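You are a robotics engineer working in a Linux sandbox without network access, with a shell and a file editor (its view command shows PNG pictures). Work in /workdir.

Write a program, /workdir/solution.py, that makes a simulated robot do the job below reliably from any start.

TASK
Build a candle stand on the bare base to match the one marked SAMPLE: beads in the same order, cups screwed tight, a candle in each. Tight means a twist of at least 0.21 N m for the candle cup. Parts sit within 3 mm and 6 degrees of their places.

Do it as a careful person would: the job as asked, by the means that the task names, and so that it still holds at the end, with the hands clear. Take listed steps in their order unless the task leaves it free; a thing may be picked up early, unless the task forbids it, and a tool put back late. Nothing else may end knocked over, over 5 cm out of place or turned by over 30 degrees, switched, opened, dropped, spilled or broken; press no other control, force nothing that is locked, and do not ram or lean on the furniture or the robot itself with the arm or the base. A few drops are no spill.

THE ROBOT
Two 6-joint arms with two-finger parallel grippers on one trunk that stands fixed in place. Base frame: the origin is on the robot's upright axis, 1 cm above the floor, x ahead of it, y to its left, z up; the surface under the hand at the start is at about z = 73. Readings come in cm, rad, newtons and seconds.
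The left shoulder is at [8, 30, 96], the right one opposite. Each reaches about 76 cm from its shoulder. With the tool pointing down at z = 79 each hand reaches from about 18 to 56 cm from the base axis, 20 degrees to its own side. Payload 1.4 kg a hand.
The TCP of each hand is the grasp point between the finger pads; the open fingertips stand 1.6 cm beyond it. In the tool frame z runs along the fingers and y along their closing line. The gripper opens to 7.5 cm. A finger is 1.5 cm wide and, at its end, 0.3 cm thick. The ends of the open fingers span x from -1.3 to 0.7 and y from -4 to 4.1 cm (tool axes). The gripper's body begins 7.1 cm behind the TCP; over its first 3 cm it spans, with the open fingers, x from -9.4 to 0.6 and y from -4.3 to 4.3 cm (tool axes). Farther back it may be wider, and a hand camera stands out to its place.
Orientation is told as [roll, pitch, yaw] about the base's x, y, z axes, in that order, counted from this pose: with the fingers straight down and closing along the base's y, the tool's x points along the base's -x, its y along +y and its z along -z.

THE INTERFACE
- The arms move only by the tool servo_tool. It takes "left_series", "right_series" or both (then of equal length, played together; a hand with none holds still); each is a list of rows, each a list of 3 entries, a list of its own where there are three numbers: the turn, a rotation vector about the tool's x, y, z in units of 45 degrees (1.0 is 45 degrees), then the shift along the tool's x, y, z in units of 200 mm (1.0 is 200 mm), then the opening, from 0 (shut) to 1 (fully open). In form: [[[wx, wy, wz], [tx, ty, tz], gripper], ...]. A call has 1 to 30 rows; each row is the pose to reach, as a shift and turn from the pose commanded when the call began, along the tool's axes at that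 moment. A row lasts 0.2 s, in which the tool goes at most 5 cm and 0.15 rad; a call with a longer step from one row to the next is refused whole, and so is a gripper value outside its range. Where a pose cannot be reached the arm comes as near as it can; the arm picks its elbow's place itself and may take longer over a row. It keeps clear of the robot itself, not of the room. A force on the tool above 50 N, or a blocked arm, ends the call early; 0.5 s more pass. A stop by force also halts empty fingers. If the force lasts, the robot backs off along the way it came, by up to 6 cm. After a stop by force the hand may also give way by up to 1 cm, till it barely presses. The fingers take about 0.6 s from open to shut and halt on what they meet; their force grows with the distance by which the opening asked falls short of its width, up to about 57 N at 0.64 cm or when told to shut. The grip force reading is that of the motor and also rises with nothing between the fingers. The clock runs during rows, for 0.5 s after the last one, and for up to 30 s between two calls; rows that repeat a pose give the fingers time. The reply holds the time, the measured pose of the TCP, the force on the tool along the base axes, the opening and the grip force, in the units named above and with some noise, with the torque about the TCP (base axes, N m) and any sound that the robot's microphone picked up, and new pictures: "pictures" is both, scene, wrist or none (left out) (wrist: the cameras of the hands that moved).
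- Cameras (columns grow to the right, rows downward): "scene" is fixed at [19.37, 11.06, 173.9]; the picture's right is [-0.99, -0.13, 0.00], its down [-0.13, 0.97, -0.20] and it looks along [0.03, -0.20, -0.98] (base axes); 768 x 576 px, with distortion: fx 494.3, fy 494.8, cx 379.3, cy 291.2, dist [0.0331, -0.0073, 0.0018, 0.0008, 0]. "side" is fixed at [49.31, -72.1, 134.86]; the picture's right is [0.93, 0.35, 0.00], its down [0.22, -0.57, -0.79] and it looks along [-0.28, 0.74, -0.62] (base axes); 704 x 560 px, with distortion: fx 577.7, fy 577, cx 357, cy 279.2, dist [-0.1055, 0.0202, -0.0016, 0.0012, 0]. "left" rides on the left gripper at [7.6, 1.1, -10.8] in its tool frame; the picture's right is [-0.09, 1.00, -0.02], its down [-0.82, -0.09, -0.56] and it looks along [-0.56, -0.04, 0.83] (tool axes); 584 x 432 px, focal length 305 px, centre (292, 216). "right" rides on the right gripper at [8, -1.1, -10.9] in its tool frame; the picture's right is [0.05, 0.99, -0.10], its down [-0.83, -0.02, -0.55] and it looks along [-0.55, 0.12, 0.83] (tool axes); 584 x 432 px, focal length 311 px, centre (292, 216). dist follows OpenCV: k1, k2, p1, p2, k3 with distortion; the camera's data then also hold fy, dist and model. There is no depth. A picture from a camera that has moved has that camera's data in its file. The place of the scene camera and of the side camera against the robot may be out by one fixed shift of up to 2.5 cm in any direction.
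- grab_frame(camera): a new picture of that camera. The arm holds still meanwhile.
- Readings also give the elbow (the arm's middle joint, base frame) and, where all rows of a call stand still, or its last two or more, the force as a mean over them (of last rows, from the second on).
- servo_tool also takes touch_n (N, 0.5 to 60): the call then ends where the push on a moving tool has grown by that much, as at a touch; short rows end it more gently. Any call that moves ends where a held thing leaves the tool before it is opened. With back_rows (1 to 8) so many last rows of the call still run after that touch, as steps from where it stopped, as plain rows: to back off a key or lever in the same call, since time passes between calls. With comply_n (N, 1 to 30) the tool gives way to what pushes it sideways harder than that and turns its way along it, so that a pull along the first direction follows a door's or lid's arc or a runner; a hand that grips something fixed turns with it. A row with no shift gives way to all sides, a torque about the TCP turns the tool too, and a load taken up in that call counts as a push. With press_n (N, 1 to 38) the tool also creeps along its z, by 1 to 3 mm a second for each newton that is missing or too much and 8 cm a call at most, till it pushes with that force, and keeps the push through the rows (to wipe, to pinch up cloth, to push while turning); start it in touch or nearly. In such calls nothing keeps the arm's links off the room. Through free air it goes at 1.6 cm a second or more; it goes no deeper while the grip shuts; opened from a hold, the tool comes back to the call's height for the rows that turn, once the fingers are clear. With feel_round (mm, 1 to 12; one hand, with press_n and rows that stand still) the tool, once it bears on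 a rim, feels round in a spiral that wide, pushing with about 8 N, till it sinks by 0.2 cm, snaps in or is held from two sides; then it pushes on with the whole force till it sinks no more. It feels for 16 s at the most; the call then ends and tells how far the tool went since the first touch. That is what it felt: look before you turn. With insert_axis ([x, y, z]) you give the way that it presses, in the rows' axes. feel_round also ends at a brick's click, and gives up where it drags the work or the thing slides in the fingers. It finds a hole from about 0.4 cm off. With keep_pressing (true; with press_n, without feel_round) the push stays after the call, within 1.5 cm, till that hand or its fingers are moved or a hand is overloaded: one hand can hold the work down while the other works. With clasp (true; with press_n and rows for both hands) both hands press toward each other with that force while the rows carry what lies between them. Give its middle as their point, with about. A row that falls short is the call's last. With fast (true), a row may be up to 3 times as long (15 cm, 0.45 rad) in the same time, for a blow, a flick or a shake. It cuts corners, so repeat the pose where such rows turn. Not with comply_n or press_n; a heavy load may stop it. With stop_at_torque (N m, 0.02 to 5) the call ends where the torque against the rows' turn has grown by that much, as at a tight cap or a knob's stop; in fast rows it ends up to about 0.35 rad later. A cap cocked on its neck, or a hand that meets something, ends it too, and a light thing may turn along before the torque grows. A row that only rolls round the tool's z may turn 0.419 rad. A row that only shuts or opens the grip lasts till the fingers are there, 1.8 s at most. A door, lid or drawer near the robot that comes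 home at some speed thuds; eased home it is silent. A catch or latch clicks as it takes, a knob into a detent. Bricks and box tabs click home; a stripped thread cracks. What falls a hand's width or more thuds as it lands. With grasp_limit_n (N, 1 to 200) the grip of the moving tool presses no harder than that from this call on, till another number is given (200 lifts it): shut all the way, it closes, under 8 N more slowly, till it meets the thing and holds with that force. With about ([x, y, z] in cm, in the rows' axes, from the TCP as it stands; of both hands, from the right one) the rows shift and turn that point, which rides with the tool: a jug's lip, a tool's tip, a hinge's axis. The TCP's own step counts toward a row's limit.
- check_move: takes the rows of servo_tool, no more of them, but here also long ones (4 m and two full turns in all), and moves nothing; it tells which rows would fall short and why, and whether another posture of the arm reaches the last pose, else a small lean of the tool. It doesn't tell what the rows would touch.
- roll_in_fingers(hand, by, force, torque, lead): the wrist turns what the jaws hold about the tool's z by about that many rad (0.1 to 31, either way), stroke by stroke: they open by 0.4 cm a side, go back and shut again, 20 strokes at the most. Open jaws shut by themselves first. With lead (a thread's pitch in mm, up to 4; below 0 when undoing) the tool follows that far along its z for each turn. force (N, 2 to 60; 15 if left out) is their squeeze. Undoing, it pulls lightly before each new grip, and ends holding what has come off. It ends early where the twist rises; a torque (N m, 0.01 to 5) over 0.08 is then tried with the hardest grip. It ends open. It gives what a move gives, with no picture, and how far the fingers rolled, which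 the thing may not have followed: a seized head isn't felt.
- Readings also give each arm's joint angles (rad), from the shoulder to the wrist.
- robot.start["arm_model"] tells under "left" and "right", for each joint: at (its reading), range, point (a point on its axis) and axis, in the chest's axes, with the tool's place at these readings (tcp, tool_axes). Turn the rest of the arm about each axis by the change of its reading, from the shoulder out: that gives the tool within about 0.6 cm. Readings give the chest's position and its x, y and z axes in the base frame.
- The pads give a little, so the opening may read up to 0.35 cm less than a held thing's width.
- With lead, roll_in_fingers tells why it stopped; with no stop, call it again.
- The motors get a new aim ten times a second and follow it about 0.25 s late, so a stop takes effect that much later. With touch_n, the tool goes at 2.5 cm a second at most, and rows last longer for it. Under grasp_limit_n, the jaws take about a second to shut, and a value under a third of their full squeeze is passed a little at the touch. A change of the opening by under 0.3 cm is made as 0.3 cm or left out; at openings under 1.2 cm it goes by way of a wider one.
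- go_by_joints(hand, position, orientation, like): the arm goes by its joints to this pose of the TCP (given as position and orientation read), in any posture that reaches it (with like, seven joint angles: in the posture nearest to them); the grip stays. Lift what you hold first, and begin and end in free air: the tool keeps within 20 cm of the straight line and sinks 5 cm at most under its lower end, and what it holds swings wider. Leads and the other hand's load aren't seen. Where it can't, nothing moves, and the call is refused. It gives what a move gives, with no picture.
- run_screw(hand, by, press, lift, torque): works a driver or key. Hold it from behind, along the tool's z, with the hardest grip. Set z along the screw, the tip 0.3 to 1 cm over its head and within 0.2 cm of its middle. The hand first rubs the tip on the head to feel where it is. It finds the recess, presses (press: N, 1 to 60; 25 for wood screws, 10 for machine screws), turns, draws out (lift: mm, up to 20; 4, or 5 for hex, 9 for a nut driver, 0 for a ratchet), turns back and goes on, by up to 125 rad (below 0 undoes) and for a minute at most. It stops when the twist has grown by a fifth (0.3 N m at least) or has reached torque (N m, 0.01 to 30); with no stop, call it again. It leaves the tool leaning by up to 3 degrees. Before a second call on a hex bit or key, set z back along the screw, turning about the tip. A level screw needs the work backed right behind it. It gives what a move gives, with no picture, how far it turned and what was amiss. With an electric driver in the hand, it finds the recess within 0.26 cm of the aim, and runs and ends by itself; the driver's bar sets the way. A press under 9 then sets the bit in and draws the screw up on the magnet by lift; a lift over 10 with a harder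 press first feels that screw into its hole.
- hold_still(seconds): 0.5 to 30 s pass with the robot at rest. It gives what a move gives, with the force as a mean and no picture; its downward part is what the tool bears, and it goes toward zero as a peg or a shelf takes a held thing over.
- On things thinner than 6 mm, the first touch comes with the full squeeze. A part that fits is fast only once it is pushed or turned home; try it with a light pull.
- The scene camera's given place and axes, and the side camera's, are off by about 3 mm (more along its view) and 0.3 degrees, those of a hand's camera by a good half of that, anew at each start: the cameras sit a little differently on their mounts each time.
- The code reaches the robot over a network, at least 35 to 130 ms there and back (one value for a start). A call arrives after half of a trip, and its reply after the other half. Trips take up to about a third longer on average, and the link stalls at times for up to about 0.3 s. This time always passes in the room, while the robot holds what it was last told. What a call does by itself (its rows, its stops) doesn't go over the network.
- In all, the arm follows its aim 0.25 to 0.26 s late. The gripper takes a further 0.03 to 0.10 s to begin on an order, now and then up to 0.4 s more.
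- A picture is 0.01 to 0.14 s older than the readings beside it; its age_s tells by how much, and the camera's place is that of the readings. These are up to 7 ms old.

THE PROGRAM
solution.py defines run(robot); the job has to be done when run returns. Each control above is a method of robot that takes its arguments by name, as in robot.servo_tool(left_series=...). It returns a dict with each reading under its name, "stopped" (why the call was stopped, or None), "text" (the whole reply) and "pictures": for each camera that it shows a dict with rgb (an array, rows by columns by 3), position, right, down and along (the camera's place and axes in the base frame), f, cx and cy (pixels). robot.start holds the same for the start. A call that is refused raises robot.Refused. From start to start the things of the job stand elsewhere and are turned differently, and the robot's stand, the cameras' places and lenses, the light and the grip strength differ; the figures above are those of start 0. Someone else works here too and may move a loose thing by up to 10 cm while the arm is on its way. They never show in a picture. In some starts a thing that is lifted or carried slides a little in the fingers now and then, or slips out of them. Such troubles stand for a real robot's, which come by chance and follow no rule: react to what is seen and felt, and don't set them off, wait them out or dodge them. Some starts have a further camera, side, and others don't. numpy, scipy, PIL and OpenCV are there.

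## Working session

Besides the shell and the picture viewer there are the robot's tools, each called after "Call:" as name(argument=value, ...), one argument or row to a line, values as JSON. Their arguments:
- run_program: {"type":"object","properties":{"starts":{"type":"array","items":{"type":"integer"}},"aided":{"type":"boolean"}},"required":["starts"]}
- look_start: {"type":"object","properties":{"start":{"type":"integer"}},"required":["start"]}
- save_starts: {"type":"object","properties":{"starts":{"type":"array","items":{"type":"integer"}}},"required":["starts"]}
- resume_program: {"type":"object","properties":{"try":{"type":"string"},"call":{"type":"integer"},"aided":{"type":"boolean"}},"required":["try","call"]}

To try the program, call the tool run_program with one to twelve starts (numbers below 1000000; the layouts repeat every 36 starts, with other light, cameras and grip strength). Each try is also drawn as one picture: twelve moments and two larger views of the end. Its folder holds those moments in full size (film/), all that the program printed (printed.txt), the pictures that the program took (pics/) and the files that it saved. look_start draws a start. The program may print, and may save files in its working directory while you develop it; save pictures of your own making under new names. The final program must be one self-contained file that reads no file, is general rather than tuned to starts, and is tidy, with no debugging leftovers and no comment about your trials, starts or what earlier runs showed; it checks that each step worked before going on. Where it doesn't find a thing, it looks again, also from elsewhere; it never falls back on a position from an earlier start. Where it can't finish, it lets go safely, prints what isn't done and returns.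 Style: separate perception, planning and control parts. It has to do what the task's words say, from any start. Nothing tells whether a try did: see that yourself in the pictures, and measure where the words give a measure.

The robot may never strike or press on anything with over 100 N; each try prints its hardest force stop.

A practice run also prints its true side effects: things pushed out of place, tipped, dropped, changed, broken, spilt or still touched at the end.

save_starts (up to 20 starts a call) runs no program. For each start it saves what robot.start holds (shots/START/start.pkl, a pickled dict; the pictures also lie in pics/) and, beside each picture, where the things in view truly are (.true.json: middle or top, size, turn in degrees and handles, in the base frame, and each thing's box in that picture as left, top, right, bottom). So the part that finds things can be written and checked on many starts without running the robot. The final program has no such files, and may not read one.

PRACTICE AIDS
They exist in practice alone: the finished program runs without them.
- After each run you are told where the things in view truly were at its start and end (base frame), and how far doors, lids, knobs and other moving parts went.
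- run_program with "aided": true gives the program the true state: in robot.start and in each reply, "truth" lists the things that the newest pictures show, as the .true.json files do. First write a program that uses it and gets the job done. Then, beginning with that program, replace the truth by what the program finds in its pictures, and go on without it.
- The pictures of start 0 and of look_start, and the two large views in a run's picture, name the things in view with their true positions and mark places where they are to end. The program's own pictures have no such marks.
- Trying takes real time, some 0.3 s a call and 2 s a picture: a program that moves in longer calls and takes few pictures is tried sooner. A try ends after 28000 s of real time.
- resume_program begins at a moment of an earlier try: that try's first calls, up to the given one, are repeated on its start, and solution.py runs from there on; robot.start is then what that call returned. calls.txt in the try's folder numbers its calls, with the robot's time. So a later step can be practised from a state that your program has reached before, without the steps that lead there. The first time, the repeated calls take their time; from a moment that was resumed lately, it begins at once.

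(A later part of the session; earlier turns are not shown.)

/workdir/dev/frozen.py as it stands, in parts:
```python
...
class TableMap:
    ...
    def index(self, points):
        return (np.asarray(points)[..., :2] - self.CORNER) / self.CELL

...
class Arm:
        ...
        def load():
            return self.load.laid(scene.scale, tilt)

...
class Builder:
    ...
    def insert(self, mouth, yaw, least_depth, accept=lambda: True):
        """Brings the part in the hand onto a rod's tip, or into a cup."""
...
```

Call:
run_program(
  starts=[263,264,265,266,267,268,269,270,271,272,273,274],
)

```text
start 263: the program ran to its end; ended at 1413 s after 798 calls; force stops 0; side effects: none; picture: runs/048_start263/film.png
truly, at the start (base frame, cm): bare stand base middle [52.9, -7.1, 79.7], turned -175.0 degrees; crystal bead middle [48.9, 7.7, 75.3], turned -119.0 degrees; pearl bead middle [44.7, -0.3, 75.3], turned 177.0 degrees; wax candle middle [39.2, -17.4, 77.5], turned 167.0 degrees; metal bead middle [53.0, -16.5, 75.3], turned 175.0 degrees; pearl bead middle [54.9, 16.5, 75.3], turned 104.0 degrees; crystal bead middle [42.8, 24.7, 75.3], turned 93.0 degrees; metal bead middle [54.8, -21.9, 75.3], turned -47.0 degrees; wax candle middle [43.9, -17.1, 77.5], turned -85.0 degrees; crystal bead middle [61.6, 8.1, 75.3], turned 105.0 degrees; pearl bead middle [37.3, 7.4, 75.3], turned 160.0 degrees; wax candle middle [39.4, -23.4, 77.5], turned 86.0 degrees; candle cup middle [36.7, -0.1, 75.5], turned -49.0 degrees; candle cup middle [34.5, 25.5, 75.5], turned -30.0 degrees; candle cup middle [43.0, 7.7, 75.5], turned 62.0 degrees; earring box middle [43.2, 51.7, 77.2], turned 124.0 degrees
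truly, at the end (base frame, cm): bare stand base middle [41.9, 23.2, 79.7], turned -125.0 degrees; crystal bead middle [46.9, 30.3, 77.1], turned -91.0 degrees; pearl bead middle [46.9, 30.3, 79.2], turned -100.0 degrees; wax candle middle [37.0, 16.2, 84.9], turned -128.0 degrees; metal bead middle [41.8, 23.2, 77.1], turned -161.0 degrees; pearl bead middle [42.0, 23.2, 79.2], turned -177.0 degrees; crystal bead middle [37.0, 16.1, 77.1], turned 82.0 degrees; metal bead middle [41.9, 23.3, 83.5], turned 59.0 degrees; wax candle middle [46.9, 30.2, 84.9], turned -15.0 degrees; crystal bead middle [41.9, 23.2, 81.3], turned 158.0 degrees; pearl bead middle [37.0, 16.1, 79.2], turned -99.0 degrees; wax candle middle [41.9, 23.2, 89.2], turned 159.0 degrees; candle cup middle [36.9, 16.1, 81.6], turned -128.0 degrees; candle cup middle [41.9, 23.2, 85.9], turned -171.0 degrees; candle cup middle [46.9, 30.2, 81.6], turned -5.0 degrees; earring box middle [43.2, 51.7, 77.2], turned 124.0 degrees
Looking again: a crystal is not where it was.
Done: the stand matches the sample.

start 264: the program ran to its end; ended at 1609 s after 919 calls; force stops 0; side effects: none; picture: runs/048_start264/film.png
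truly, at the start (base frame, cm): bare stand base middle [60.9, 4.2, 79.1], turned -28.0 degrees; crystal bead middle [66.6, -10.3, 74.7], turned -38.0 degrees; pearl bead middle [47.0, -17.5, 74.7], turned 92.0 degrees; wax candle middle [42.6, -16.3, 76.9], turned -91.0 degrees; metal bead middle [33.9, 6.5, 74.7], turned -118.0 degrees; pearl bead middle [44.4, 18.8, 74.7], turned 144.0 degrees; crystal bead middle [65.9, 23.3, 74.7], turned 111.0 degrees; metal bead middle [53.6, 41.8, 74.7], turned -73.0 degrees; wax candle middle [42.5, 1.7, 76.9], turned 177.0 degrees; crystal bead middle [34.8, -5.6, 74.7], turned -140.0 degrees; pearl bead middle [57.2, 22.2, 74.7], turned -20.0 degrees; wax candle middle [66.0, -17.7, 76.9], turned -74.0 degrees; candle cup middle [43.3, 11.6, 74.9], turned -134.0 degrees; candle cup middle [41.4, -10.0, 74.9], turned 28.0 degrees; candle cup middle [40.4, -26.0, 74.9], turned -166.0 degrees
truly, at the end (base frame, cm): bare stand base middle [47.2, 35.6, 79.1], turned -89.0 degrees; crystal bead middle [47.2, 35.6, 80.6], turned 107.0 degrees; pearl bead middle [47.2, 35.6, 78.5], turned 168.0 degrees; wax candle middle [47.1, 44.1, 84.1], turned 5.0 degrees; metal bead middle [47.1, 35.7, 76.4], turned -25.0 degrees; pearl bead middle [47.3, 27.2, 78.5], turned 155.0 degrees; crystal bead middle [47.0, 44.0, 76.4], turned 136.0 degrees; metal bead middle [47.2, 35.6, 82.8], turned -35.0 degrees; wax candle middle [47.3, 27.2, 84.1], turned -149.0 degrees; crystal bead middle [47.3, 27.2, 76.4], turned -92.0 degrees; pearl bead middle [46.9, 44.0, 78.5], turned 97.0 degrees; wax candle middle [47.2, 35.7, 88.3], turned 5.0 degrees; candle cup middle [47.3, 27.2, 80.9], turned 67.0 degrees; candle cup middle [47.0, 44.1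, 80.9], turned 161.0 degrees; candle cup middle [47.2, 35.6, 85.1], turned 109.0 degrees; earring box middle [54.6, 52.7, 74.4], turned -96.0 degrees
Looking again: a pearl is not where it was.
Done: the stand matches the sample.

start 265: the program ran to its end; ended at 1530 s after 850 calls; force stops 0; side effects: none; picture: runs/048_start265/film.png
truly, at the start (base frame, cm): bare stand base middle [38.1, -9.8, 80.2], turned 175.0 degrees; crystal bead middle [41.3, 10.4, 75.9], turned 28.0 degrees; pearl bead middle [24.4, -34.8, 75.9], turned -176.0 degrees; wax candle middle [40.0, -40.7, 78.1], turned 15.0 degrees; metal bead middle [67.9, 4.6, 75.9], turned -135.0 degrees; pearl bead middle [53.7, -11.1, 75.9], turned -73.0 degrees; crystal bead middle [37.3, -27.6, 75.9], turned -143.0 degrees; metal bead middle [53.4, 4.2, 75.9], turned 180.0 degrees; wax candle middle [45.9, -26.0, 78.1], turned 132.0 degrees; crystal bead middle [40.2, 3.9, 75.9], turned -122.0 degrees; pearl bead middle [40.3, 24.9, 75.9], turned -144.0 degrees; wax candle middle [35.3, -18.0, 78.1], turned 137.0 degrees; candle cup middle [47.4, 19.9, 76.1], turned -64.0 degrees; candle cup middle [67.1, 10.6, 76.1], turned 33.0 degrees; candle cup middle [55.4, -5.2, 76.1], turned 21.0 degrees; earring box middle [51.8, 39.7, 75.8], turned -135.0 degrees
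truly, at the end (base frame, cm): bare stand base middle [38.9, -10.1, 80.2], turned 177.0 degrees; crystal bead middle [38.9, -10.1, 81.8], turned 116.0 degrees; pearl bead middle [47.1, -10.6, 79.7], turned -73.0 degrees; wax candle middle [30.6, -9.7, 85.2], turned 74.0 degrees; metal bead middle [38.9, -10.1, 83.8], turned 176.0 degrees; pearl bead middle [30.6, -9.6, 79.7], turned 53.0 degrees; crystal bead middle [47.2, -10.6, 77.6], turned -168.0 degrees; metal bead middle [38.9, -10.1, 77.6], turned -34.0 degrees; wax candle middle [38.9, -10.1, 89.3], turned 157.0 degrees; crystal bead middle [30.6, -9.6, 77.6], turned -92.0 degrees; pearl bead middle [38.8, -10.2, 79.7], turned 164.0 degrees; wax candle middle [47.2, -10.6, 85.2], turned -175.0 degrees; candle cup middle [30.5, -9.7, 82.0], turned -165.0 degrees; candle cup middle [38.9, -10.1, 86.2], turned 20.0 degrees; candle cup middle [47.2, -10.5, 82.0], turned 116.0 degrees; earring box middle [51.8, 39.7, 75.8], turned -135.0 degrees
truly, parts that move: pink mailer right inner wall turns from 90 (shut) to 0 (open) degrees: 0 at the start, 0 to 0 on the way, 0 at the end
Looking again: a crystal is not where it was.
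Done: the stand matches the sample.

start 266: the program ran to its end; ended at 1756 s after 986 calls; force stops 0; side effects: none; picture: runs/048_start266/film.png
truly, at the start (base frame, cm): bare stand base middle [48.4, 12.4, 79.0], turned 92.0 degrees; crystal bead middle [35.7, 38.9, 74.6], turned -49.0 degrees; pearl bead middle [45.0, 34.7, 74.6], turned 175.0 degrees; wax candle middle [37.9, 19.7, 76.8], turned 80.0 degrees; metal bead middle [63.0, 10.2, 74.6], turned -59.0 degrees; pearl bead middle [34.1, 27.6, 74.6], turned -121.0 degrees; crystal bead middle [30.6, 24.9, 74.6], turned 14.0 degrees; metal bead middle [55.6, 17.7, 74.6], turned 14.0 degrees; wax candle middle [44.3, -16.9, 76.8], turned -101.0 degrees; crystal bead middle [56.6, -5.2, 74.6], turned 2.0 degrees; pearl bead middle [52.0, 27.6, 74.6], turned 111.0 degrees; wax candle middle [37.6, -6.4, 76.8], turned 172.0 degrees; candle cup middle [66.2, 19.7, 74.8], turned 178.0 degrees; candle cup middle [45.5, 45.4, 74.8], turned -92.0 degrees; candle cup middle [72.5, 0.2, 74.8], turned -54.0 degrees
truly, at the end (base frame, cm): bare stand base middle [42.9, 11.1, 79.0], turned 72.0 degrees; crystal bead middle [45.7, 19.4, 76.3], turned -82.0 degrees; pearl bead middle [45.7, 19.4, 78.5], turned 152.0 degrees; wax candle middle [40.2, 2.9, 84.2], turned 44.0 degrees; metal bead middle [42.8, 11.2, 82.8], turned -43.0 degrees; pearl bead middle [40.3, 3.0, 78.5], turned -171.0 degrees; crystal bead middle [40.2, 3.0, 76.3], turned -58.0 degrees; metal bead middle [42.9, 11.1, 76.3], turned 64.0 degrees; wax candle middle [43.0, 11.2, 88.5], turned -149.0 degrees; crystal bead middle [42.9, 11.1, 80.6], turned 78.0 degrees; pearl bead middle [43.0, 11.2, 78.5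], turned 80.0 degrees; wax candle middle [45.6, 19.4, 84.2], turned -124.0 degrees; candle cup middle [45.6, 19.3, 80.9], turned 116.0 degrees; candle cup middle [40.2, 2.9, 80.9], turned -159.0 degrees; candle cup middle [42.9, 11.1, 85.2], turned -92.0 degrees; earring box middle [36.9, 63.0, 74.3], turned -115.0 degrees
Looking again: a pearl is not where it was.
Looking again: the left arm stopped: stopped in row 6 (left hand): the held thing left the tool; the commanded pose is now the measured one.
Done: the stand matches the sample.

start 267: the program ran to its end; ended at 1366 s after 750 calls; force stops 0; side effects: none; picture: runs/048_start267/film.png
truly, at the start (base frame, cm): 
truly, at the end (base frame, cm): 
Done: the stand matches the sample.

start 268: the program ran to its end; ended at 1654 s after 911 calls; force stops 0; side effects: none; picture: runs/048_start268/film.png
truly, at the start (base frame, cm): bare stand base middle [45.0, -10.4, 78.9], turned -38.0 degrees; crystal bead middle [40.4, -37.0, 74.7], turned 9.0 degrees; pearl bead middle [41.6, 5.1, 74.7], turned 155.0 degrees; wax candle middle [58.5, -34.2, 76.8], turned -175.0 degrees; metal bead middle [57.4, -5.6, 74.7], turned -3.0 degrees; pearl bead middle [57.5, -25.5, 74.7], turned -96.0 degrees; crystal bead middle [49.6, 23.0, 74.7], turned -1.0 degrees; metal bead middle [69.0, -3.7, 74.7], turned 16.0 degrees; wax candle middle [53.8, -39.8, 76.8], turned 6.0 degrees; crystal bead middle [30.3, 18.7, 74.7], turned -171.0 degrees; pearl bead middle [53.9, 13.0, 74.7], turned 171.0 degrees; wax candle middle [46.7, -28.0, 76.8], turned -29.0 degrees; candle cup middle [64.0, -13.1, 74.9], turned 159.0 degrees; candle cup middle [67.9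, -25.7, 74.9], turned -173.0 degrees; candle cup middle [38.4, 13.1, 74.9], turned -160.0 degrees; earring box middle [39.8, 38.1, 76.7], turned -114.0 degrees
truly, at the end (base frame, cm): bare stand base middle [42.0, -11.2, 78.9], turned -80.0 degrees; crystal bead middle [43.3, -19.2, 76.3], turned 40.0 degrees; pearl bead middle [43.3, -19.2, 78.4], turned -175.0 degrees; wax candle middle [42.0, -11.3, 87.8], turned -38.0 degrees; metal bead middle [42.0, -11.3, 76.3], turned -14.0 degrees; pearl bead middle [40.5, -3.2, 78.4], turned -156.0 degrees; crystal bead middle [41.9, -11.2, 80.4], turned -15.0 degrees; metal bead middle [41.9, -11.2, 82.4], turned 15.0 degrees; wax candle middle [40.6, -3.2, 83.7], turned 100.0 degrees; crystal bead middle [40.6, -3.3, 76.3], turned -158.0 degrees; pearl bead middle [41.9, -11.3, 78.4], turned -101.0 degrees; wax candle middle [43.4, -19.2, 83.7], turned -16.0 degrees; candle cup middle [40.6, -3.2, 80.6], turned -125.0 degrees; candle cup middle [42.0, -11.2, 84.7], turned -92.0 degrees; candle cup middle [43.4, -19.2, 80.6], turned 104.0 degrees; earring box middle [39.8, 38.1, 76.7], turned -114.0 degrees
truly, parts that move: pink mailer right front ear turns from 90 (shut) to 0 (open) degrees: -0 at the start, -0 to -0 on the way, -0 at the end
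Looking again: a crystal is not where it was.
Done: the stand matches the sample.

start 269: the program ran to its end; ended at 1319 s after 755 calls; force stops 0; side effects: none; picture: runs/048_start269/film.png
truly, at the start (base frame, cm): bare stand base middle [42.5, 9.1, 78.6], turned -80.0 degrees; crystal bead middle [34.2, 37.1, 74.4], turned -169.0 degrees; pearl bead middle [45.1, 27.1, 74.4], turned 111.0 degrees; wax candle middle [27.1, -9.1, 76.5], turned -36.0 degrees; metal bead middle [51.1, 14.2, 74.4], turned 137.0 degrees; pearl bead middle [56.1, 26.9, 74.4], turned -52.0 degrees; crystal bead middle [33.9, 28.9, 74.4], turned -7.0 degrees; metal bead middle [36.2, -11.4, 74.4], turned -29.0 degrees; wax candle middle [57.0, -21.2, 76.5], turned 172.0 degrees; crystal bead middle [35.1, -2.1, 74.4], turned -89.0 degrees; pearl bead middle [38.4, 24.5, 74.4], turned -20.0 degrees; wax candle middle [52.8, 8.8, 76.5], turned -70.0 degrees; candle cup middle [61.6, 9.7, 74.6], turned -9.0 degrees; candle cup middle [46.7, -7.0, 74.6], turned 100.0 degrees; candle cup middle [44.3, 33.9, 74.6], turned -177.0 degrees
truly, at the end (base frame, cm): bare stand base middle [37.3, 11.3, 78.6], turned -42.0 degrees; crystal bead middle [31.2, 16.9, 76.0], turned -143.0 degrees; pearl bead middle [31.2, 16.9, 78.1], turned 155.0 degrees; wax candle middle [43.4, 5.9, 83.4], turned -7.0 degrees; metal bead middle [37.3, 11.4, 76.0], turned 55.0 degrees; pearl bead middle [37.3, 11.4, 78.1], turned 2.0 degrees; crystal bead middle [43.2, 5.9, 76.0], turned -33.0 degrees; metal bead middle [37.3, 11.4, 82.1], turned -91.0 degrees; wax candle middle [37.3, 11.4, 87.5], turned -129.0 degrees; crystal bead middle [37.3, 11.4, 80.1], turned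 -66.0 degrees; pearl bead middle [43.3, 5.9, 78.1], turned -39.0 degrees; wax candle middle [31.2, 16.9, 83.4], turned -164.0 degrees; candle cup middle [37.3, 11.3, 84.4], turned -154.0 degrees; candle cup middle [31.2, 16.8, 80.3], turned -158.0 degrees; candle cup middle [43.3, 5.9, 80.3], turned -17.0 degrees
Done: the stand matches the sample.

start 270: the program ran to its end; ended at 1662 s after 928 calls; force stops 0; side effects: none; picture: runs/048_start270/film.png
truly, at the start (base frame, cm): bare stand base middle [48.6, 1.3, 80.2], turned -95.0 degrees; crystal bead middle [37.3, 35.9, 76.0], turned -36.0 degrees; pearl bead middle [43.6, 46.8, 76.0], turned -121.0 degrees; wax candle middle [33.0, -9.5, 78.1], turned -114.0 degrees; metal bead middle [37.6, 18.7, 76.0], turned 135.0 degrees; pearl bead middle [46.5, -17.0, 76.0], turned -175.0 degrees; crystal bead middle [41.6, 26.3, 76.0], turned 113.0 degrees; metal bead middle [47.4, 28.5, 76.0], turned -164.0 degrees; wax candle middle [61.0, -10.0, 78.1], turned -77.0 degrees; crystal bead middle [33.1, -1.3, 76.0], turned 32.0 degrees; pearl bead middle [56.4, 22.1, 76.0], turned 137.0 degrees; wax candle middle [60.7, 11.0, 78.1], turned 50.0 degrees; candle cup middle [47.8, 22.0, 76.2], turned -20.0 degrees; candle cup middle [38.7, 9.0, 76.2], turned 88.0 degrees; candle cup middle [65.5, 29.0, 76.2], turned 142.0 degrees; earring box middle [42.7, 55.4, 75.8], turned -65.0 degrees
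truly, at the end (base frame, cm): bare stand base middle [40.1, -13.5, 80.2], turned -103.0 degrees; crystal bead middle [40.0, -13.5, 81.8], turned -128.0 degrees; pearl bead middle [40.1, -13.5, 79.7], turned 179.0 degrees; wax candle middle [38.2, -21.6, 85.1], turned 180.0 degrees; metal bead middle [40.1, -13.6, 77.6], turned 73.0 degrees; pearl bead middle [38.3, -21.6, 79.7], turned 165.0 degrees; crystal bead middle [41.9, -5.5, 77.6], turned 43.0 degrees; metal bead middle [40.1, -13.5, 83.8], turned 84.0 degrees; wax candle middle [41.9, -5.5, 85.1], turned -34.0 degrees; crystal bead middle [38.3, -21.6, 77.6], turned -12.0 degrees; pearl bead middle [41.9, -5.5, 79.7], turned 91.0 degrees; wax candle middle [40.0, -13.5, 89.2], turned 5.0 degrees; candle cup middle [41.9, -5.5, 82.0], turned -69.0 degrees; candle cup middle [38.2, -21.5, 82.0], turned 46.0 degrees; candle cup middle [40.1, -13.5, 86.1], turned 54.0 degrees; earring box middle [42.7, 55.4, 75.8], turned -65.0 degrees
Done: the stand matches the sample.

start 271: the program ran to its end; ended at 1695 s after 970 calls; force stops 0; side effects: none; picture: runs/048_start271/film.png
truly, at the start (base frame, cm): bare stand base middle [33.0, -7.9, 78.9], turned 30.0 degrees; crystal bead middle [25.4, 10.5, 74.6], turned -124.0 degrees; pearl bead middle [20.0, 16.7, 74.6], turned 67.0 degrees; wax candle middle [53.3, -16.6, 76.8], turned 71.0 degrees; metal bead middle [39.8, 4.3, 74.6], turned -179.0 degrees; pearl bead middle [18.9, 7.8, 74.6], turned 179.0 degrees; crystal bead middle [38.6, 18.6, 74.6], turned -119.0 degrees; metal bead middle [30.9, 8.0, 74.6], turned -91.0 degrees; wax candle middle [60.1, -17.5, 76.8], turned -76.0 degrees; crystal bead middle [46.2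, 13.3, 74.6], turned 100.0 degrees; pearl bead middle [46.4, 30.7, 74.6], turned 42.0 degrees; wax candle middle [49.8, -10.1, 76.8], turned 170.0 degrees; candle cup middle [36.1, 14.3, 74.8], turned 98.0 degrees; candle cup middle [36.9, 26.3, 74.8], turned -121.0 degrees; candle cup middle [42.4, -20.1, 74.8], turned -125.0 degrees; sample candle stand middle [60.4, -3.0, 82.5], turned -73.0 degrees
truly, at the end (base frame, cm): bare stand base middle [32.8, -7.9, 78.9], turned 29.0 degrees; crystal bead middle [25.6, -12.0, 76.3], turned -102.0 degrees; pearl bead middle [40.2, -3.8, 78.4], turned 51.0 degrees; wax candle middle [40.2, -3.7, 83.9], turned 139.0 degrees; metal bead middle [32.8, -7.8, 82.6], turned 159.0 degrees; pearl bead middle [25.6, -12.0, 78.4], turned 119.0 degrees; crystal bead middle [40.1, -3.8, 76.3], turned 43.0 degrees; metal bead middle [32.9, -7.9, 76.3], turned -110.0 degrees; wax candle middle [32.9, -7.9, 88.1], turned -4.0 degrees; crystal bead middle [32.8, -7.8, 80.5], turned 51.0 degrees; pearl bead middle [32.9, -7.9, 78.4], turned -21.0 degrees; wax candle middle [25.6, -12.0, 83.9], turned 145.0 degrees; candle cup middle [40.2, -3.7, 80.7], turned 93.0 degrees; candle cup middle [32.8, -7.9, 84.9], turned 72.0 degrees; candle cup middle [25.5, -12.0, 80.7], turned 93.0 degrees; earring box middle [25.5, 52.8, 74.4], turned -52.0 degrees
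Done: the stand matches the sample.

start 272: the program ran to its end; ended at 1461 s after 848 calls; force stops 0; side effects: none; picture: runs/048_start272/film.png
truly, at the start (base frame, cm): bare stand base middle [54.7, -10.0, 79.3], turned -113.0 degrees; crystal bead middle [62.1, -24.6, 74.9], turned 131.0 degrees; pearl bead middle [47.1, 8.3, 74.9], turned 61.0 degrees; wax candle middle [50.7, -29.9, 77.2], turned -23.0 degrees; metal bead middle [57.0, 11.6, 74.9], turned 172.0 degrees; pearl bead middle [59.9, -34.8, 74.9], turned -54.0 degrees; crystal bead middle [34.3, 3.7, 74.9], turned -132.0 degrees; metal bead middle [51.9, 22.8, 74.9], turned -76.0 degrees; wax candle middle [41.4, -18.8, 77.2], turned 40.0 degrees; crystal bead middle [40.8, 18.9, 74.9], turned -177.0 degrees; pearl bead middle [41.0, 1.5, 74.9], turned -33.0 degrees; wax candle middle [41.7, -6.2, 77.2], turned -79.0 degrees; candle cup middle [32.5, 19.2, 75.2], turned -23.0 degrees; candle cup middle [50.8, 2.3, 75.2], turned 15.0 degrees; candle cup middle [44.4, -26.2, 75.2], turned -78.0 degrees; earring box middle [39.6, 43.8, 74.7], turned -19.0 degrees
truly, at the end (base frame, cm): bare stand base middle [41.7, 30.0, 79.3], turned -172.0 degrees; crystal bead middle [41.7, 30.0, 80.9], turned -157.0 degrees; pearl bead middle [50.1, 31.2, 78.8], turned 90.0 degrees; wax candle middle [41.7, 30.0, 88.6], turned 66.0 degrees; metal bead middle [41.7, 30.0, 83.0], turned -64.0 degrees; pearl bead middle [41.7, 30.0, 78.8], turned 152.0 degrees; crystal bead middle [50.1, 31.2, 76.7], turned -87.0 degrees; metal bead middle [41.7, 30.0, 76.7], turned -67.0 degrees; wax candle middle [50.1, 31.2, 84.3], turned 113.0 degrees; crystal bead middle [33.4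, 28.7, 76.7], turned 137.0 degrees; pearl bead middle [33.4, 28.7, 78.8], turned -101.0 degrees; wax candle middle [33.3, 28.8, 84.3], turned 40.0 degrees; candle cup middle [33.3, 28.8, 81.1], turned -3.0 degrees; candle cup middle [50.0, 31.2, 81.1], turned 130.0 degrees; candle cup middle [41.7, 30.0, 85.4], turned 75.0 degrees; earring box middle [39.6, 43.8, 74.7], turned -19.0 degrees
truly, parts that move: pink mailer right front ear turns from 90 (shut) to 0 (open) degrees: -0 at the start, -0 to -0 on the way, -0 at the end
Done: the stand matches the sample.

start 273: the program ran to its end; ended at 1908 s after 1033 calls; force stops 0; side effects: none; picture: runs/048_start273/film.png
truly, at the start (base frame, cm): bare stand base middle [61.0, -8.0, 79.1], turned -174.0 degrees; crystal bead middle [35.6, -8.1, 74.7], turned 102.0 degrees; pearl bead middle [52.2, -26.7, 74.7], turned -97.0 degrees; wax candle middle [72.6, -33.5, 76.9], turned 83.0 degrees; metal bead middle [43.0, 0.1, 74.7], turned -57.0 degrees; pearl bead middle [41.2, -15.3, 74.7], turned 59.0 degrees; crystal bead middle [45.8, 24.7, 74.7], turned 1.0 degrees; metal bead middle [35.5, -26.7, 74.7], turned -43.0 degrees; wax candle middle [44.1, -23.2, 76.9], turned 64.0 degrees; crystal bead middle [60.0, 8.9, 74.7], turned 66.0 degrees; pearl bead middle [43.4, 15.9, 74.7], turned 112.0 degrees; wax candle middle [50.7, -19.5, 76.9], turned 2.0 degrees; candle cup middle [31.5, 21.5, 74.9], turned -93.0 degrees; candle cup middle [65.1, 11.2, 74.9], turned 101.0 degrees; candle cup middle [50.2, 15.3, 74.9], turned 133.0 degrees; earring box middle [42.3, 42.7, 74.5], turned -87.0 degrees
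truly, at the end (base frame, cm): bare stand base middle [40.2, 31.8, 79.1], turned -170.0 degrees; crystal bead middle [48.8, 33.3, 76.4], turned 159.0 degrees; pearl bead middle [40.3, 31.9, 78.6], turned 10.0 degrees; wax candle middle [40.3, 31.9, 88.6], turned 170.0 degrees; metal bead middle [40.2, 31.8, 76.4], turned -21.0 degrees; pearl bead middle [48.8, 33.3, 78.6], turned 149.0 degrees; crystal bead middle [31.7, 30.4, 76.4], turned -3.0 degrees; metal bead middle [40.3, 31.9, 82.9], turned 90.0 degrees; wax candle middle [31.7, 30.4, 84.3], turned 146.0 degrees; crystal bead middle [40.2, 31.9, 80.8], turned 81.0 degrees; pearl bead middle [31.7, 30.4, 78.6], turned 75.0 degrees; wax candle middle [48.8, 33.3, 84.3], turned 82.0 degrees; candle cup middle [31.7, 30.4, 81.0], turned 142.0 degrees; candle cup middle [40.2, 31.8, 85.3], turned -33.0 degrees; candle cup middle [48.8, 33.3, 81.0], turned 27.0 degrees; earring box middle [42.3, 42.7, 74.5], turned -87.0 degrees
truly, parts that move: pink mailer right front ear turns from 90 (shut) to 0 (open) degrees: -0 at the start, -0 to -0 on the way, -0 at the end; pink mailer right inner wall turns from 90 (shut) to 0 (open) degrees: 0 at the start, 0 to 0 on the way, 0 at the end
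Looking again: the pearl is not where it was.
Looking again: the left arm stopped: stopped in row 8 (left hand): the held thing left the tool; the commanded pose is now the measured one.
Done: the stand matches the sample.

start 274: the program ran to its end; ended at 1696 s after 933 calls; force stops 0; side effects: none; picture: runs/048_start274/film.png
truly, at the start (base frame, cm): bare stand base middle [35.9, 10.3, 79.2], turned -172.0 degrees; crystal bead middle [32.2, 17.1, 74.6], turned 175.0 degrees; pearl bead middle [41.0, 25.1, 74.6], turned 23.0 degrees; wax candle middle [44.4, 0.0, 76.9], turned -133.0 degrees; metal bead middle [40.0, -16.2, 74.6], turned 21.0 degrees; pearl bead middle [31.0, 28.8, 74.6], turned 112.0 degrees; crystal bead middle [47.9, 4.1, 74.6], turned -70.0 degrees; metal bead middle [52.9, 20.8, 74.6], turned 149.0 degrees; wax candle middle [53.9, -12.0, 76.9], turned -131.0 degrees; crystal bead middle [38.3, 30.6, 74.6], turned -163.0 degrees; pearl bead middle [26.9, 26.5, 74.6], turned -176.0 degrees; wax candle middle [33.4, -7.5, 76.9], turned -57.0 degrees; candle cup middle [45.9, 31.4, 74.9], turned 106.0 degrees; candle cup middle [40.8, 47.1, 74.9], turned 60.0 degrees; candle cup middle [55.1, 4.4, 74.9], turned 155.0 degrees; earring box middle [29.4, 60.7, 74.4], turned -42.0 degrees
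truly, at the end (base frame, cm): bare stand base middle [35.9, 10.2, 79.2], turned -171.0 degrees; crystal bead middle [27.4, 8.7, 76.4], turned 38.0 degrees; pearl bead middle [35.9, 10.2, 78.6], turned 0.0 degrees; wax candle middle [27.4, 8.8, 84.3], turned -79.0 degrees; metal bead middle [36.0, 10.1, 83.0], turned 116.0 degrees; pearl bead middle [44.6, 11.6, 78.6], turned 92.0 degrees; crystal bead middle [36.0, 10.2, 80.8], turned -146.0 degrees; metal bead middle [36.0, 10.1, 76.4], turned 143.0 degrees; wax candle middle [36.0, 10.2, 88.7], turned -39.0 degrees; crystal bead middle [44.5, 11.7, 76.4], turned -159.0 degrees; pearl bead middle [27.4, 8.7, 78.6], turned 107.0 degrees; wax candle middle [44.6, 11.6, 84.3], turned -90.0 degrees; candle cup middle [44.6, 11.6, 81.0], turned 72.0 degrees; candle cup middle [27.3, 8.7, 81.0], turned -118.0 degrees; candle cup middle [35.9, 10.2, 85.4], turned 129.0 degrees; earring box middle [29.4, 60.7, 74.4], turned -42.0 degrees
Looking again: a candle is not where it was.
Looking again: the fingers missed the candle.
Done: the stand matches the sample.
```

View /workdir/runs/048_start267/film.png

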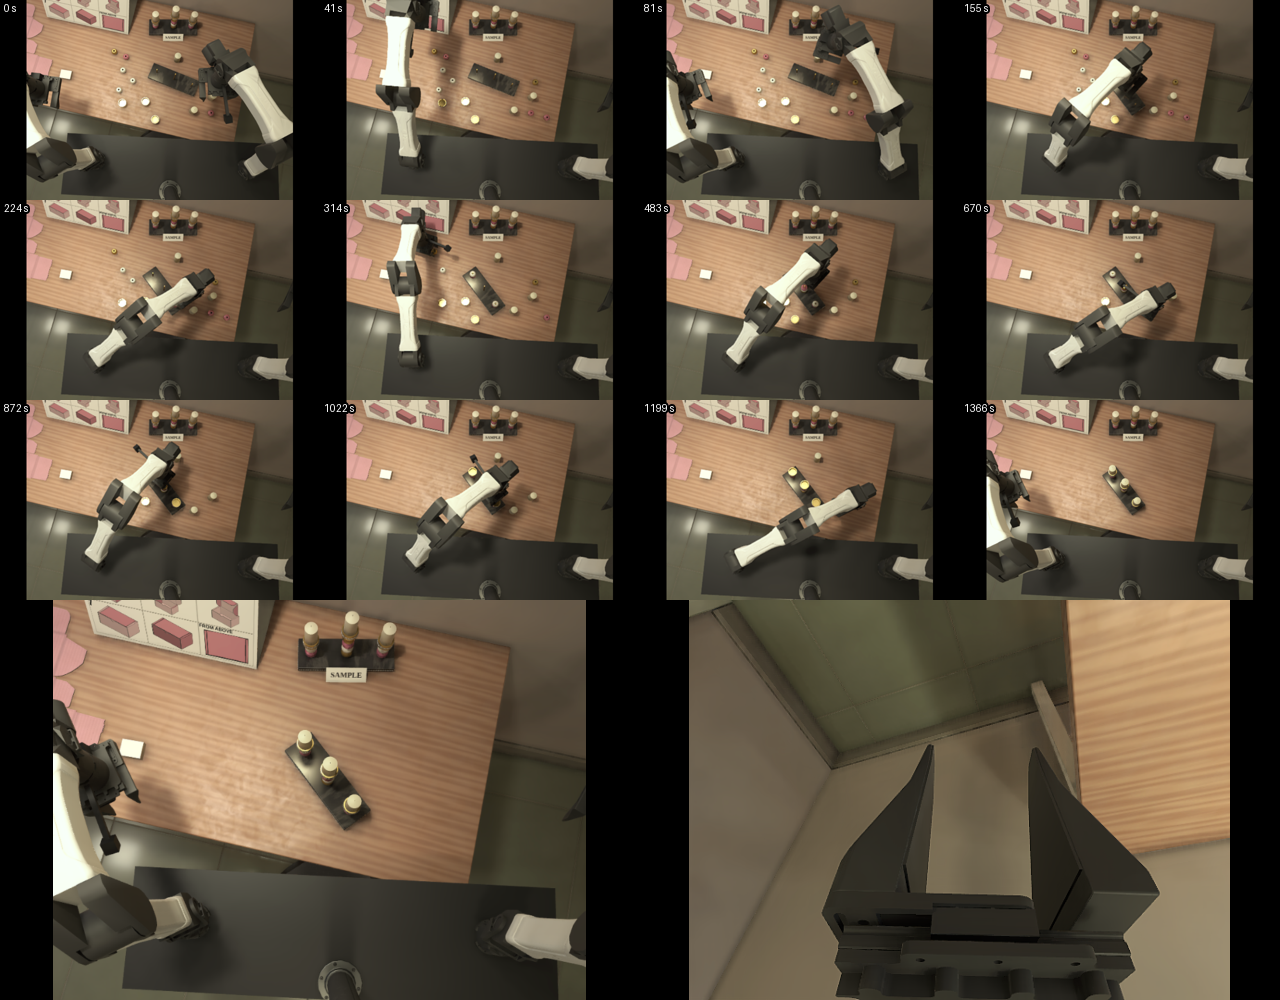

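```bash
cd /workdir && ls runs/048_start274 && ls runs/048_start274/film && ls runs/048_start274/pics | tail -3 && sed -n '1,3p;700,703p' runs/048_start274/calls.txt | cut -c1-260; grep -n -i -E "left the tool" runs/048_start266/calls.txt runs/048_start273/calls.txt | cut -c1-260
```

```text
calls.txt
film
film.png
pics
printed.txt
solution.py
00_0s.png
01_41s.png
02_92s.png
03_179s.png
04_277s.png
05_384s.png
06_591s.png
07_810s.png
08_1006s.png
09_1182s.png
10_1480s.png
11_1696s.png
986_left.png
990_left.json
990_left.png
1 0.8 s servo_tool
2 2.6 s servo_tool
3 4.3 s servo_tool
700 1269.2 s servo_tool
701 1269.3 s grab_frame
702 1272.1 s servo_tool
703 1272.2 s grab_frame
```

```bash
cd /workdir && cat > dev/t91.py <<'EOF'
import glob,re,sys,os,json,cv2,numpy as np
def pics(run):
    return sorted((int(os.path.basename(f).split('_')[0]),f) for f in glob.glob('runs/%s/pics/*.png'%run) if 'left' in f or 'right' in f)
def surveys(run):
    P=pics(run); z=[json.load(open(f[:-3]+'json'))['position'][2] for _,f in P]
    out=[];k=0
    while k<len(P):
        if k+24<len(P) and min(z[k:k+24])>103: out.append(k); k+=32
        else: k+=1
    return P,out
def sheet(fs,cols,w=400):
    ims=[]
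    for f in fs:
        im=cv2.imread(f); im=cv2.resize(im,(w,w*432//584),interpolation=cv2.INTER_AREA)
        cv2.putText(im,f.split('/')[1][-3:]+' '+os.path.basename(f)[:-4],(4,16),0,.55,(0,255,255),2); ims.append(im)
    ims+=[0*ims[0]]*(-len(ims)%cols)
    cv2.imwrite('view/a.png',np.vstack([np.hstack(ims[i:i+cols]) for i in range(0,len(ims),cols)]))
if __name__=='__main__':
    fs=[]
    for s in (274,266,273):
        P,S=surveys('048_start%d'%s); print(s,[P[k][0] for k in S])
        k=S[-1]; fs+=[P[i][1] for i in (k-3,k-1,k+30,k+32)]
    P=pics('048_start267'); fs+=[P[i][1] for i in (-14,-8,-4,-1)]
    sheet(fs,4)
EOF
python3 dev/t91.py
```

```text
274 [7, 719, 826]
266 [0, 260, 424]
273 [0, 230, 632]
```

View /workdir/view/a.png

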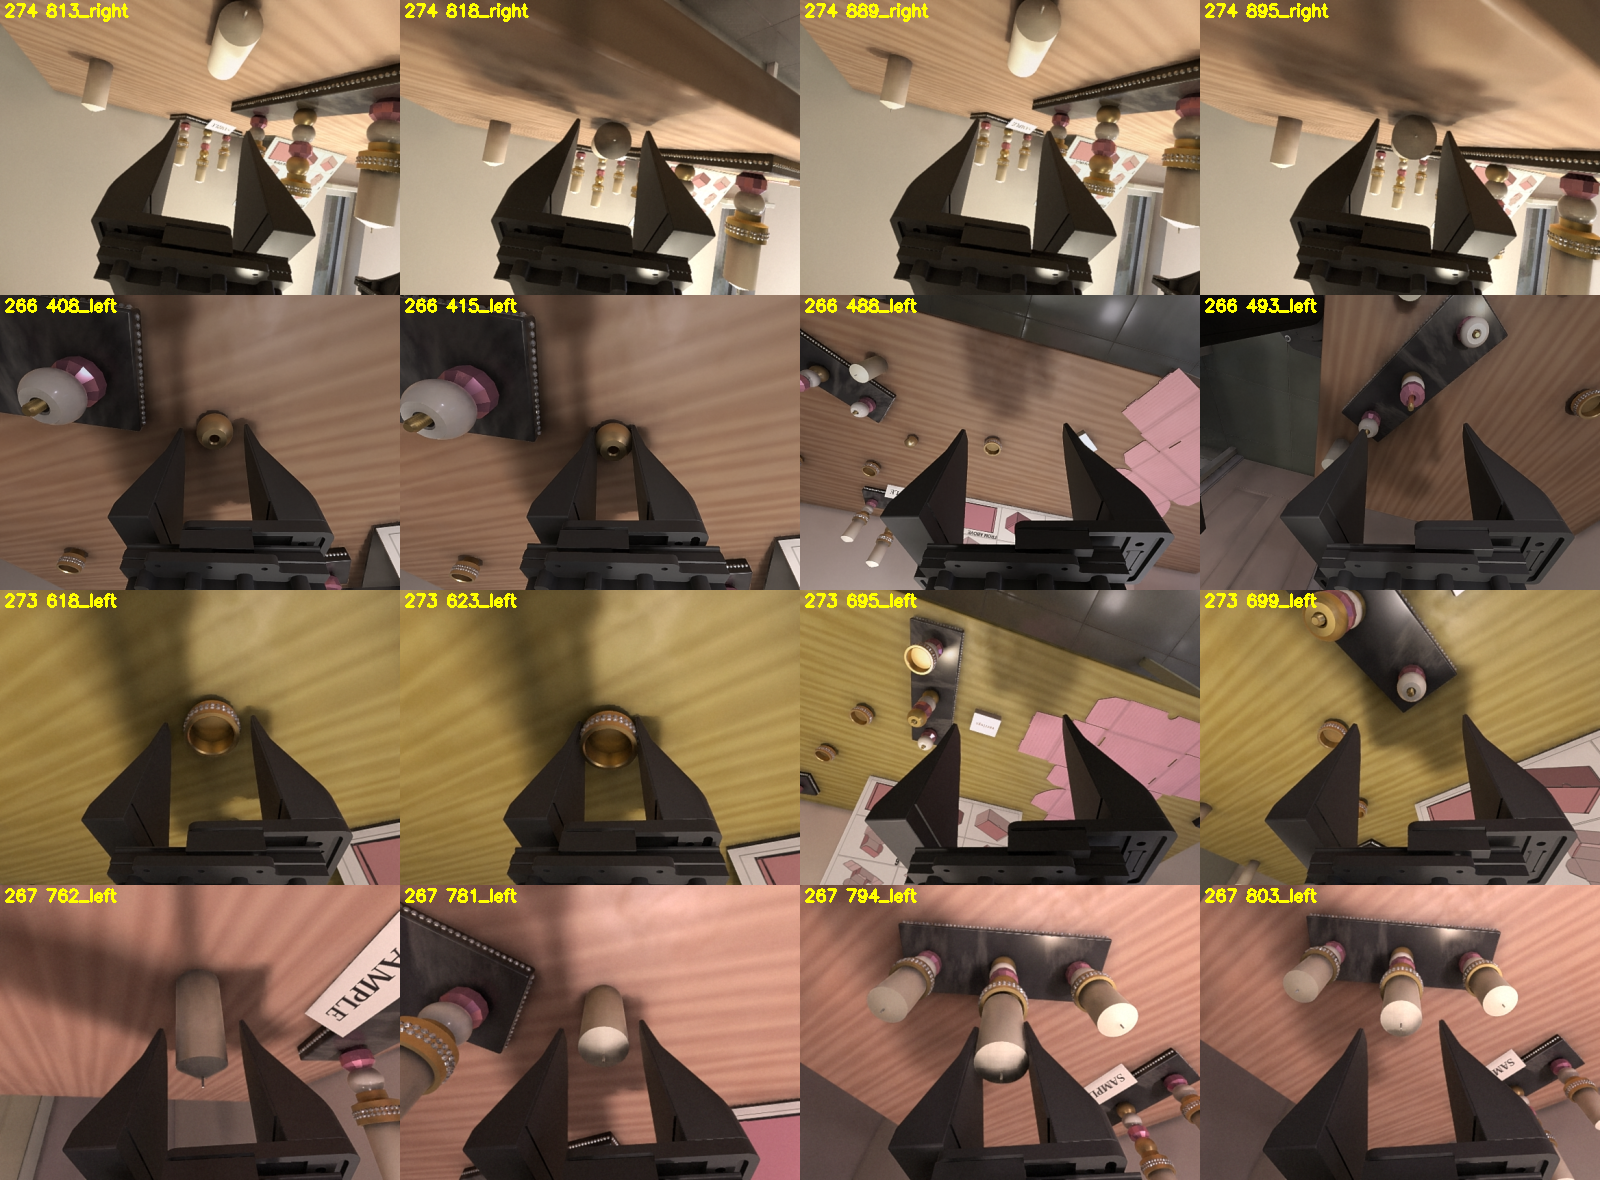

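```bash
cd /workdir && python3 - <<'EOF'
import sys; sys.path.insert(0,'dev')
from t91 import *
P=pics('048_start274')
for n,f in P:
    if 660<=n<=722 or 778<=n<=815:
        j=json.load(open(f[:-3]+'json')); print(n,f[-8:-4],np.round(j['position']).astype(int),end='; ')
k=[n for n,_ in P].index(719)
sheet([P[i][1] for i in range(k-8,k)]+sorted(glob.glob('runs/048_start274/film/*'))[7:11],4)
EOF
```

```text
664 left [33  3 96]; 672 left [33  3 96]; 681 left [33  3 96]; 690 left [33  3 96]; 707 left [ 32   5 100]; 709 left [30 -1 94]; 713 left [29 -1 90]; 719 left [ 13  53 109]; 721 left [ 24  42 108]; 779 ight [ 33 -41 108]; 783 left [46  8 94]; 787 left [46  8 91]; 789 left [46  8 90]; 791 left [46  8 90]; 794 left [46  8 89]; 796 left [ 22  14 101]; 802 left [22 14 98]; 804 left [22 15 98]; 806 left [22 15 97]; 810 left [ 22  15 101]; 813 ight [ 23 -17  84]; 
```

View /workdir/view/a.png

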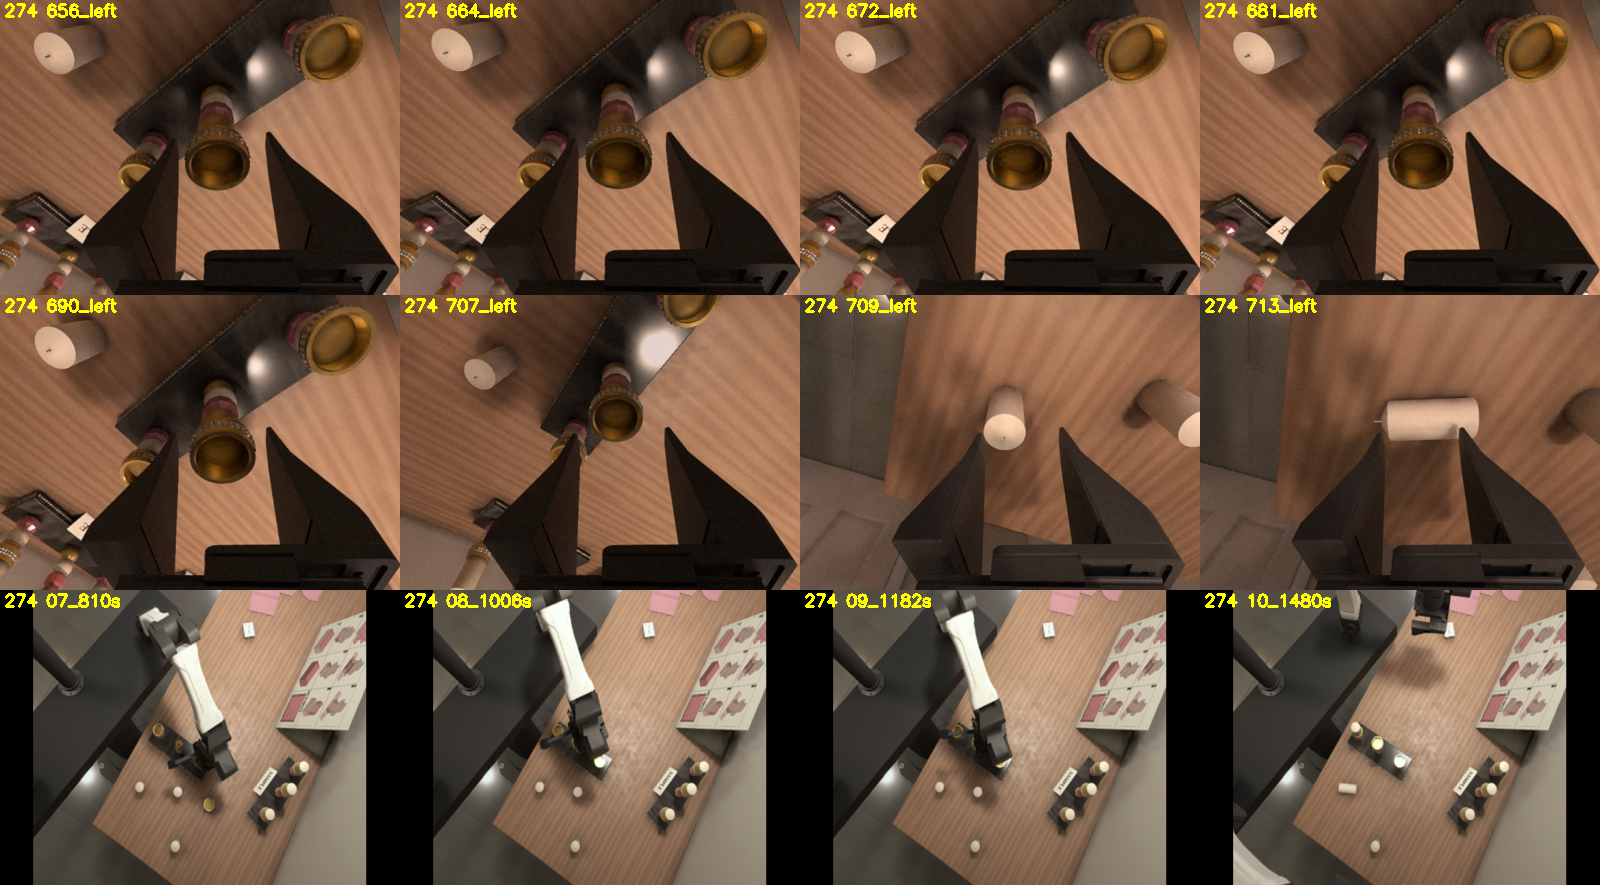

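```bash
cd /workdir && grep -n -E "^CANDLE|^CUP|self.top|def top|self.height" -A1 src/b_shapes.py | cut -c1-170; python3 - <<'EOF'
import glob,re,numpy as np,json
rows={}
for f in sorted(glob.glob('runs/03[03]*/out.txt')+glob.glob('runs/04[05]*/out.txt')):
    kind=None
    for l in open(f):
        if m:=re.match(r'ADD \d (\w+)|FETCH (\w+)',l): kind=m[1] or m[2]
        elif kind and (m:=re.match(r'\s+settle \[(.*?)\]',l)):
            rows.setdefault(kind,[]).append(np.hypot(*[float(x) for x in m[1].split()][:2])); kind=None
for k,v in rows.items(): print(k,len(v),np.round(np.percentile(v,[50,90,97,100]),2))
for n in (709,713):
    j=json.load(open('runs/048_start274/pics/%d_left.json'%n)); print(j['position'],j['right'],j['along'])
EOF
```

```text
35:    def top(self):
36:        return self.height + self.crown
37-
--
76:        at_rim = ring.points + (eye - ring.points) * (self.height - floor) / np.maximum(eye[..., 2:] - floor, 0.1)
77-        return Outline(ring.points, ring.tangents, ring.weights * (norm(at_rim[..., :2]) < 0.92 * radius))
--
81:        sight = eye - self.height / 2 * UP
82-        sine = radius / norm(sight)[..., None]
--
86:        seen = np.abs(points[..., 2]) < self.height / 2
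87:        return Outline(points + self.height / 2 * UP, np.cross(unit(sight), outward),
88-                       weight * seen / len(angles))
--
98:CUP = Turned(1.875, 2.6, hollow=(1.53, 1.3, 0.8),
99-             rings=((1.53, 2.6, 1.0, (90,)), (1.83, 2.6, 1.0, (90, 0)), (1.78, 0.95, 0.8, (0,))))
100:CANDLE = Turned(1.44, 5.92, crown=0.6,
101-                walls=(((1.44, 0.0), (1.44, 5.92), 0.8), ((1.44, 5.92), (0.2, 6.52), 0.4)),
--
122:        self.height = self.top = max(levels) - min(levels)
123-        self.radius = max(shape.radius, 0.55 * shape.top)
--
135:CUP_FLOOR = 1.43
136-
crystal 164 [0.12 0.24 0.31 0.39]
pearl 164 [0.1  0.21 0.27 0.45]
metal 115 [0.11 0.23 0.28 0.54]
cup 165 [0.22 0.61 0.79 1.13]
candle 163 [0.28 0.58 0.68 0.89]
[29.54, -0.76, 93.86] [0.8537, 0.5201, -0.0236] [0.2517, -0.4521, -0.8557]
[29.37, -0.83, 90.22] [0.8609, 0.5083, -0.0188] [0.2526, -0.4592, -0.8516]
```

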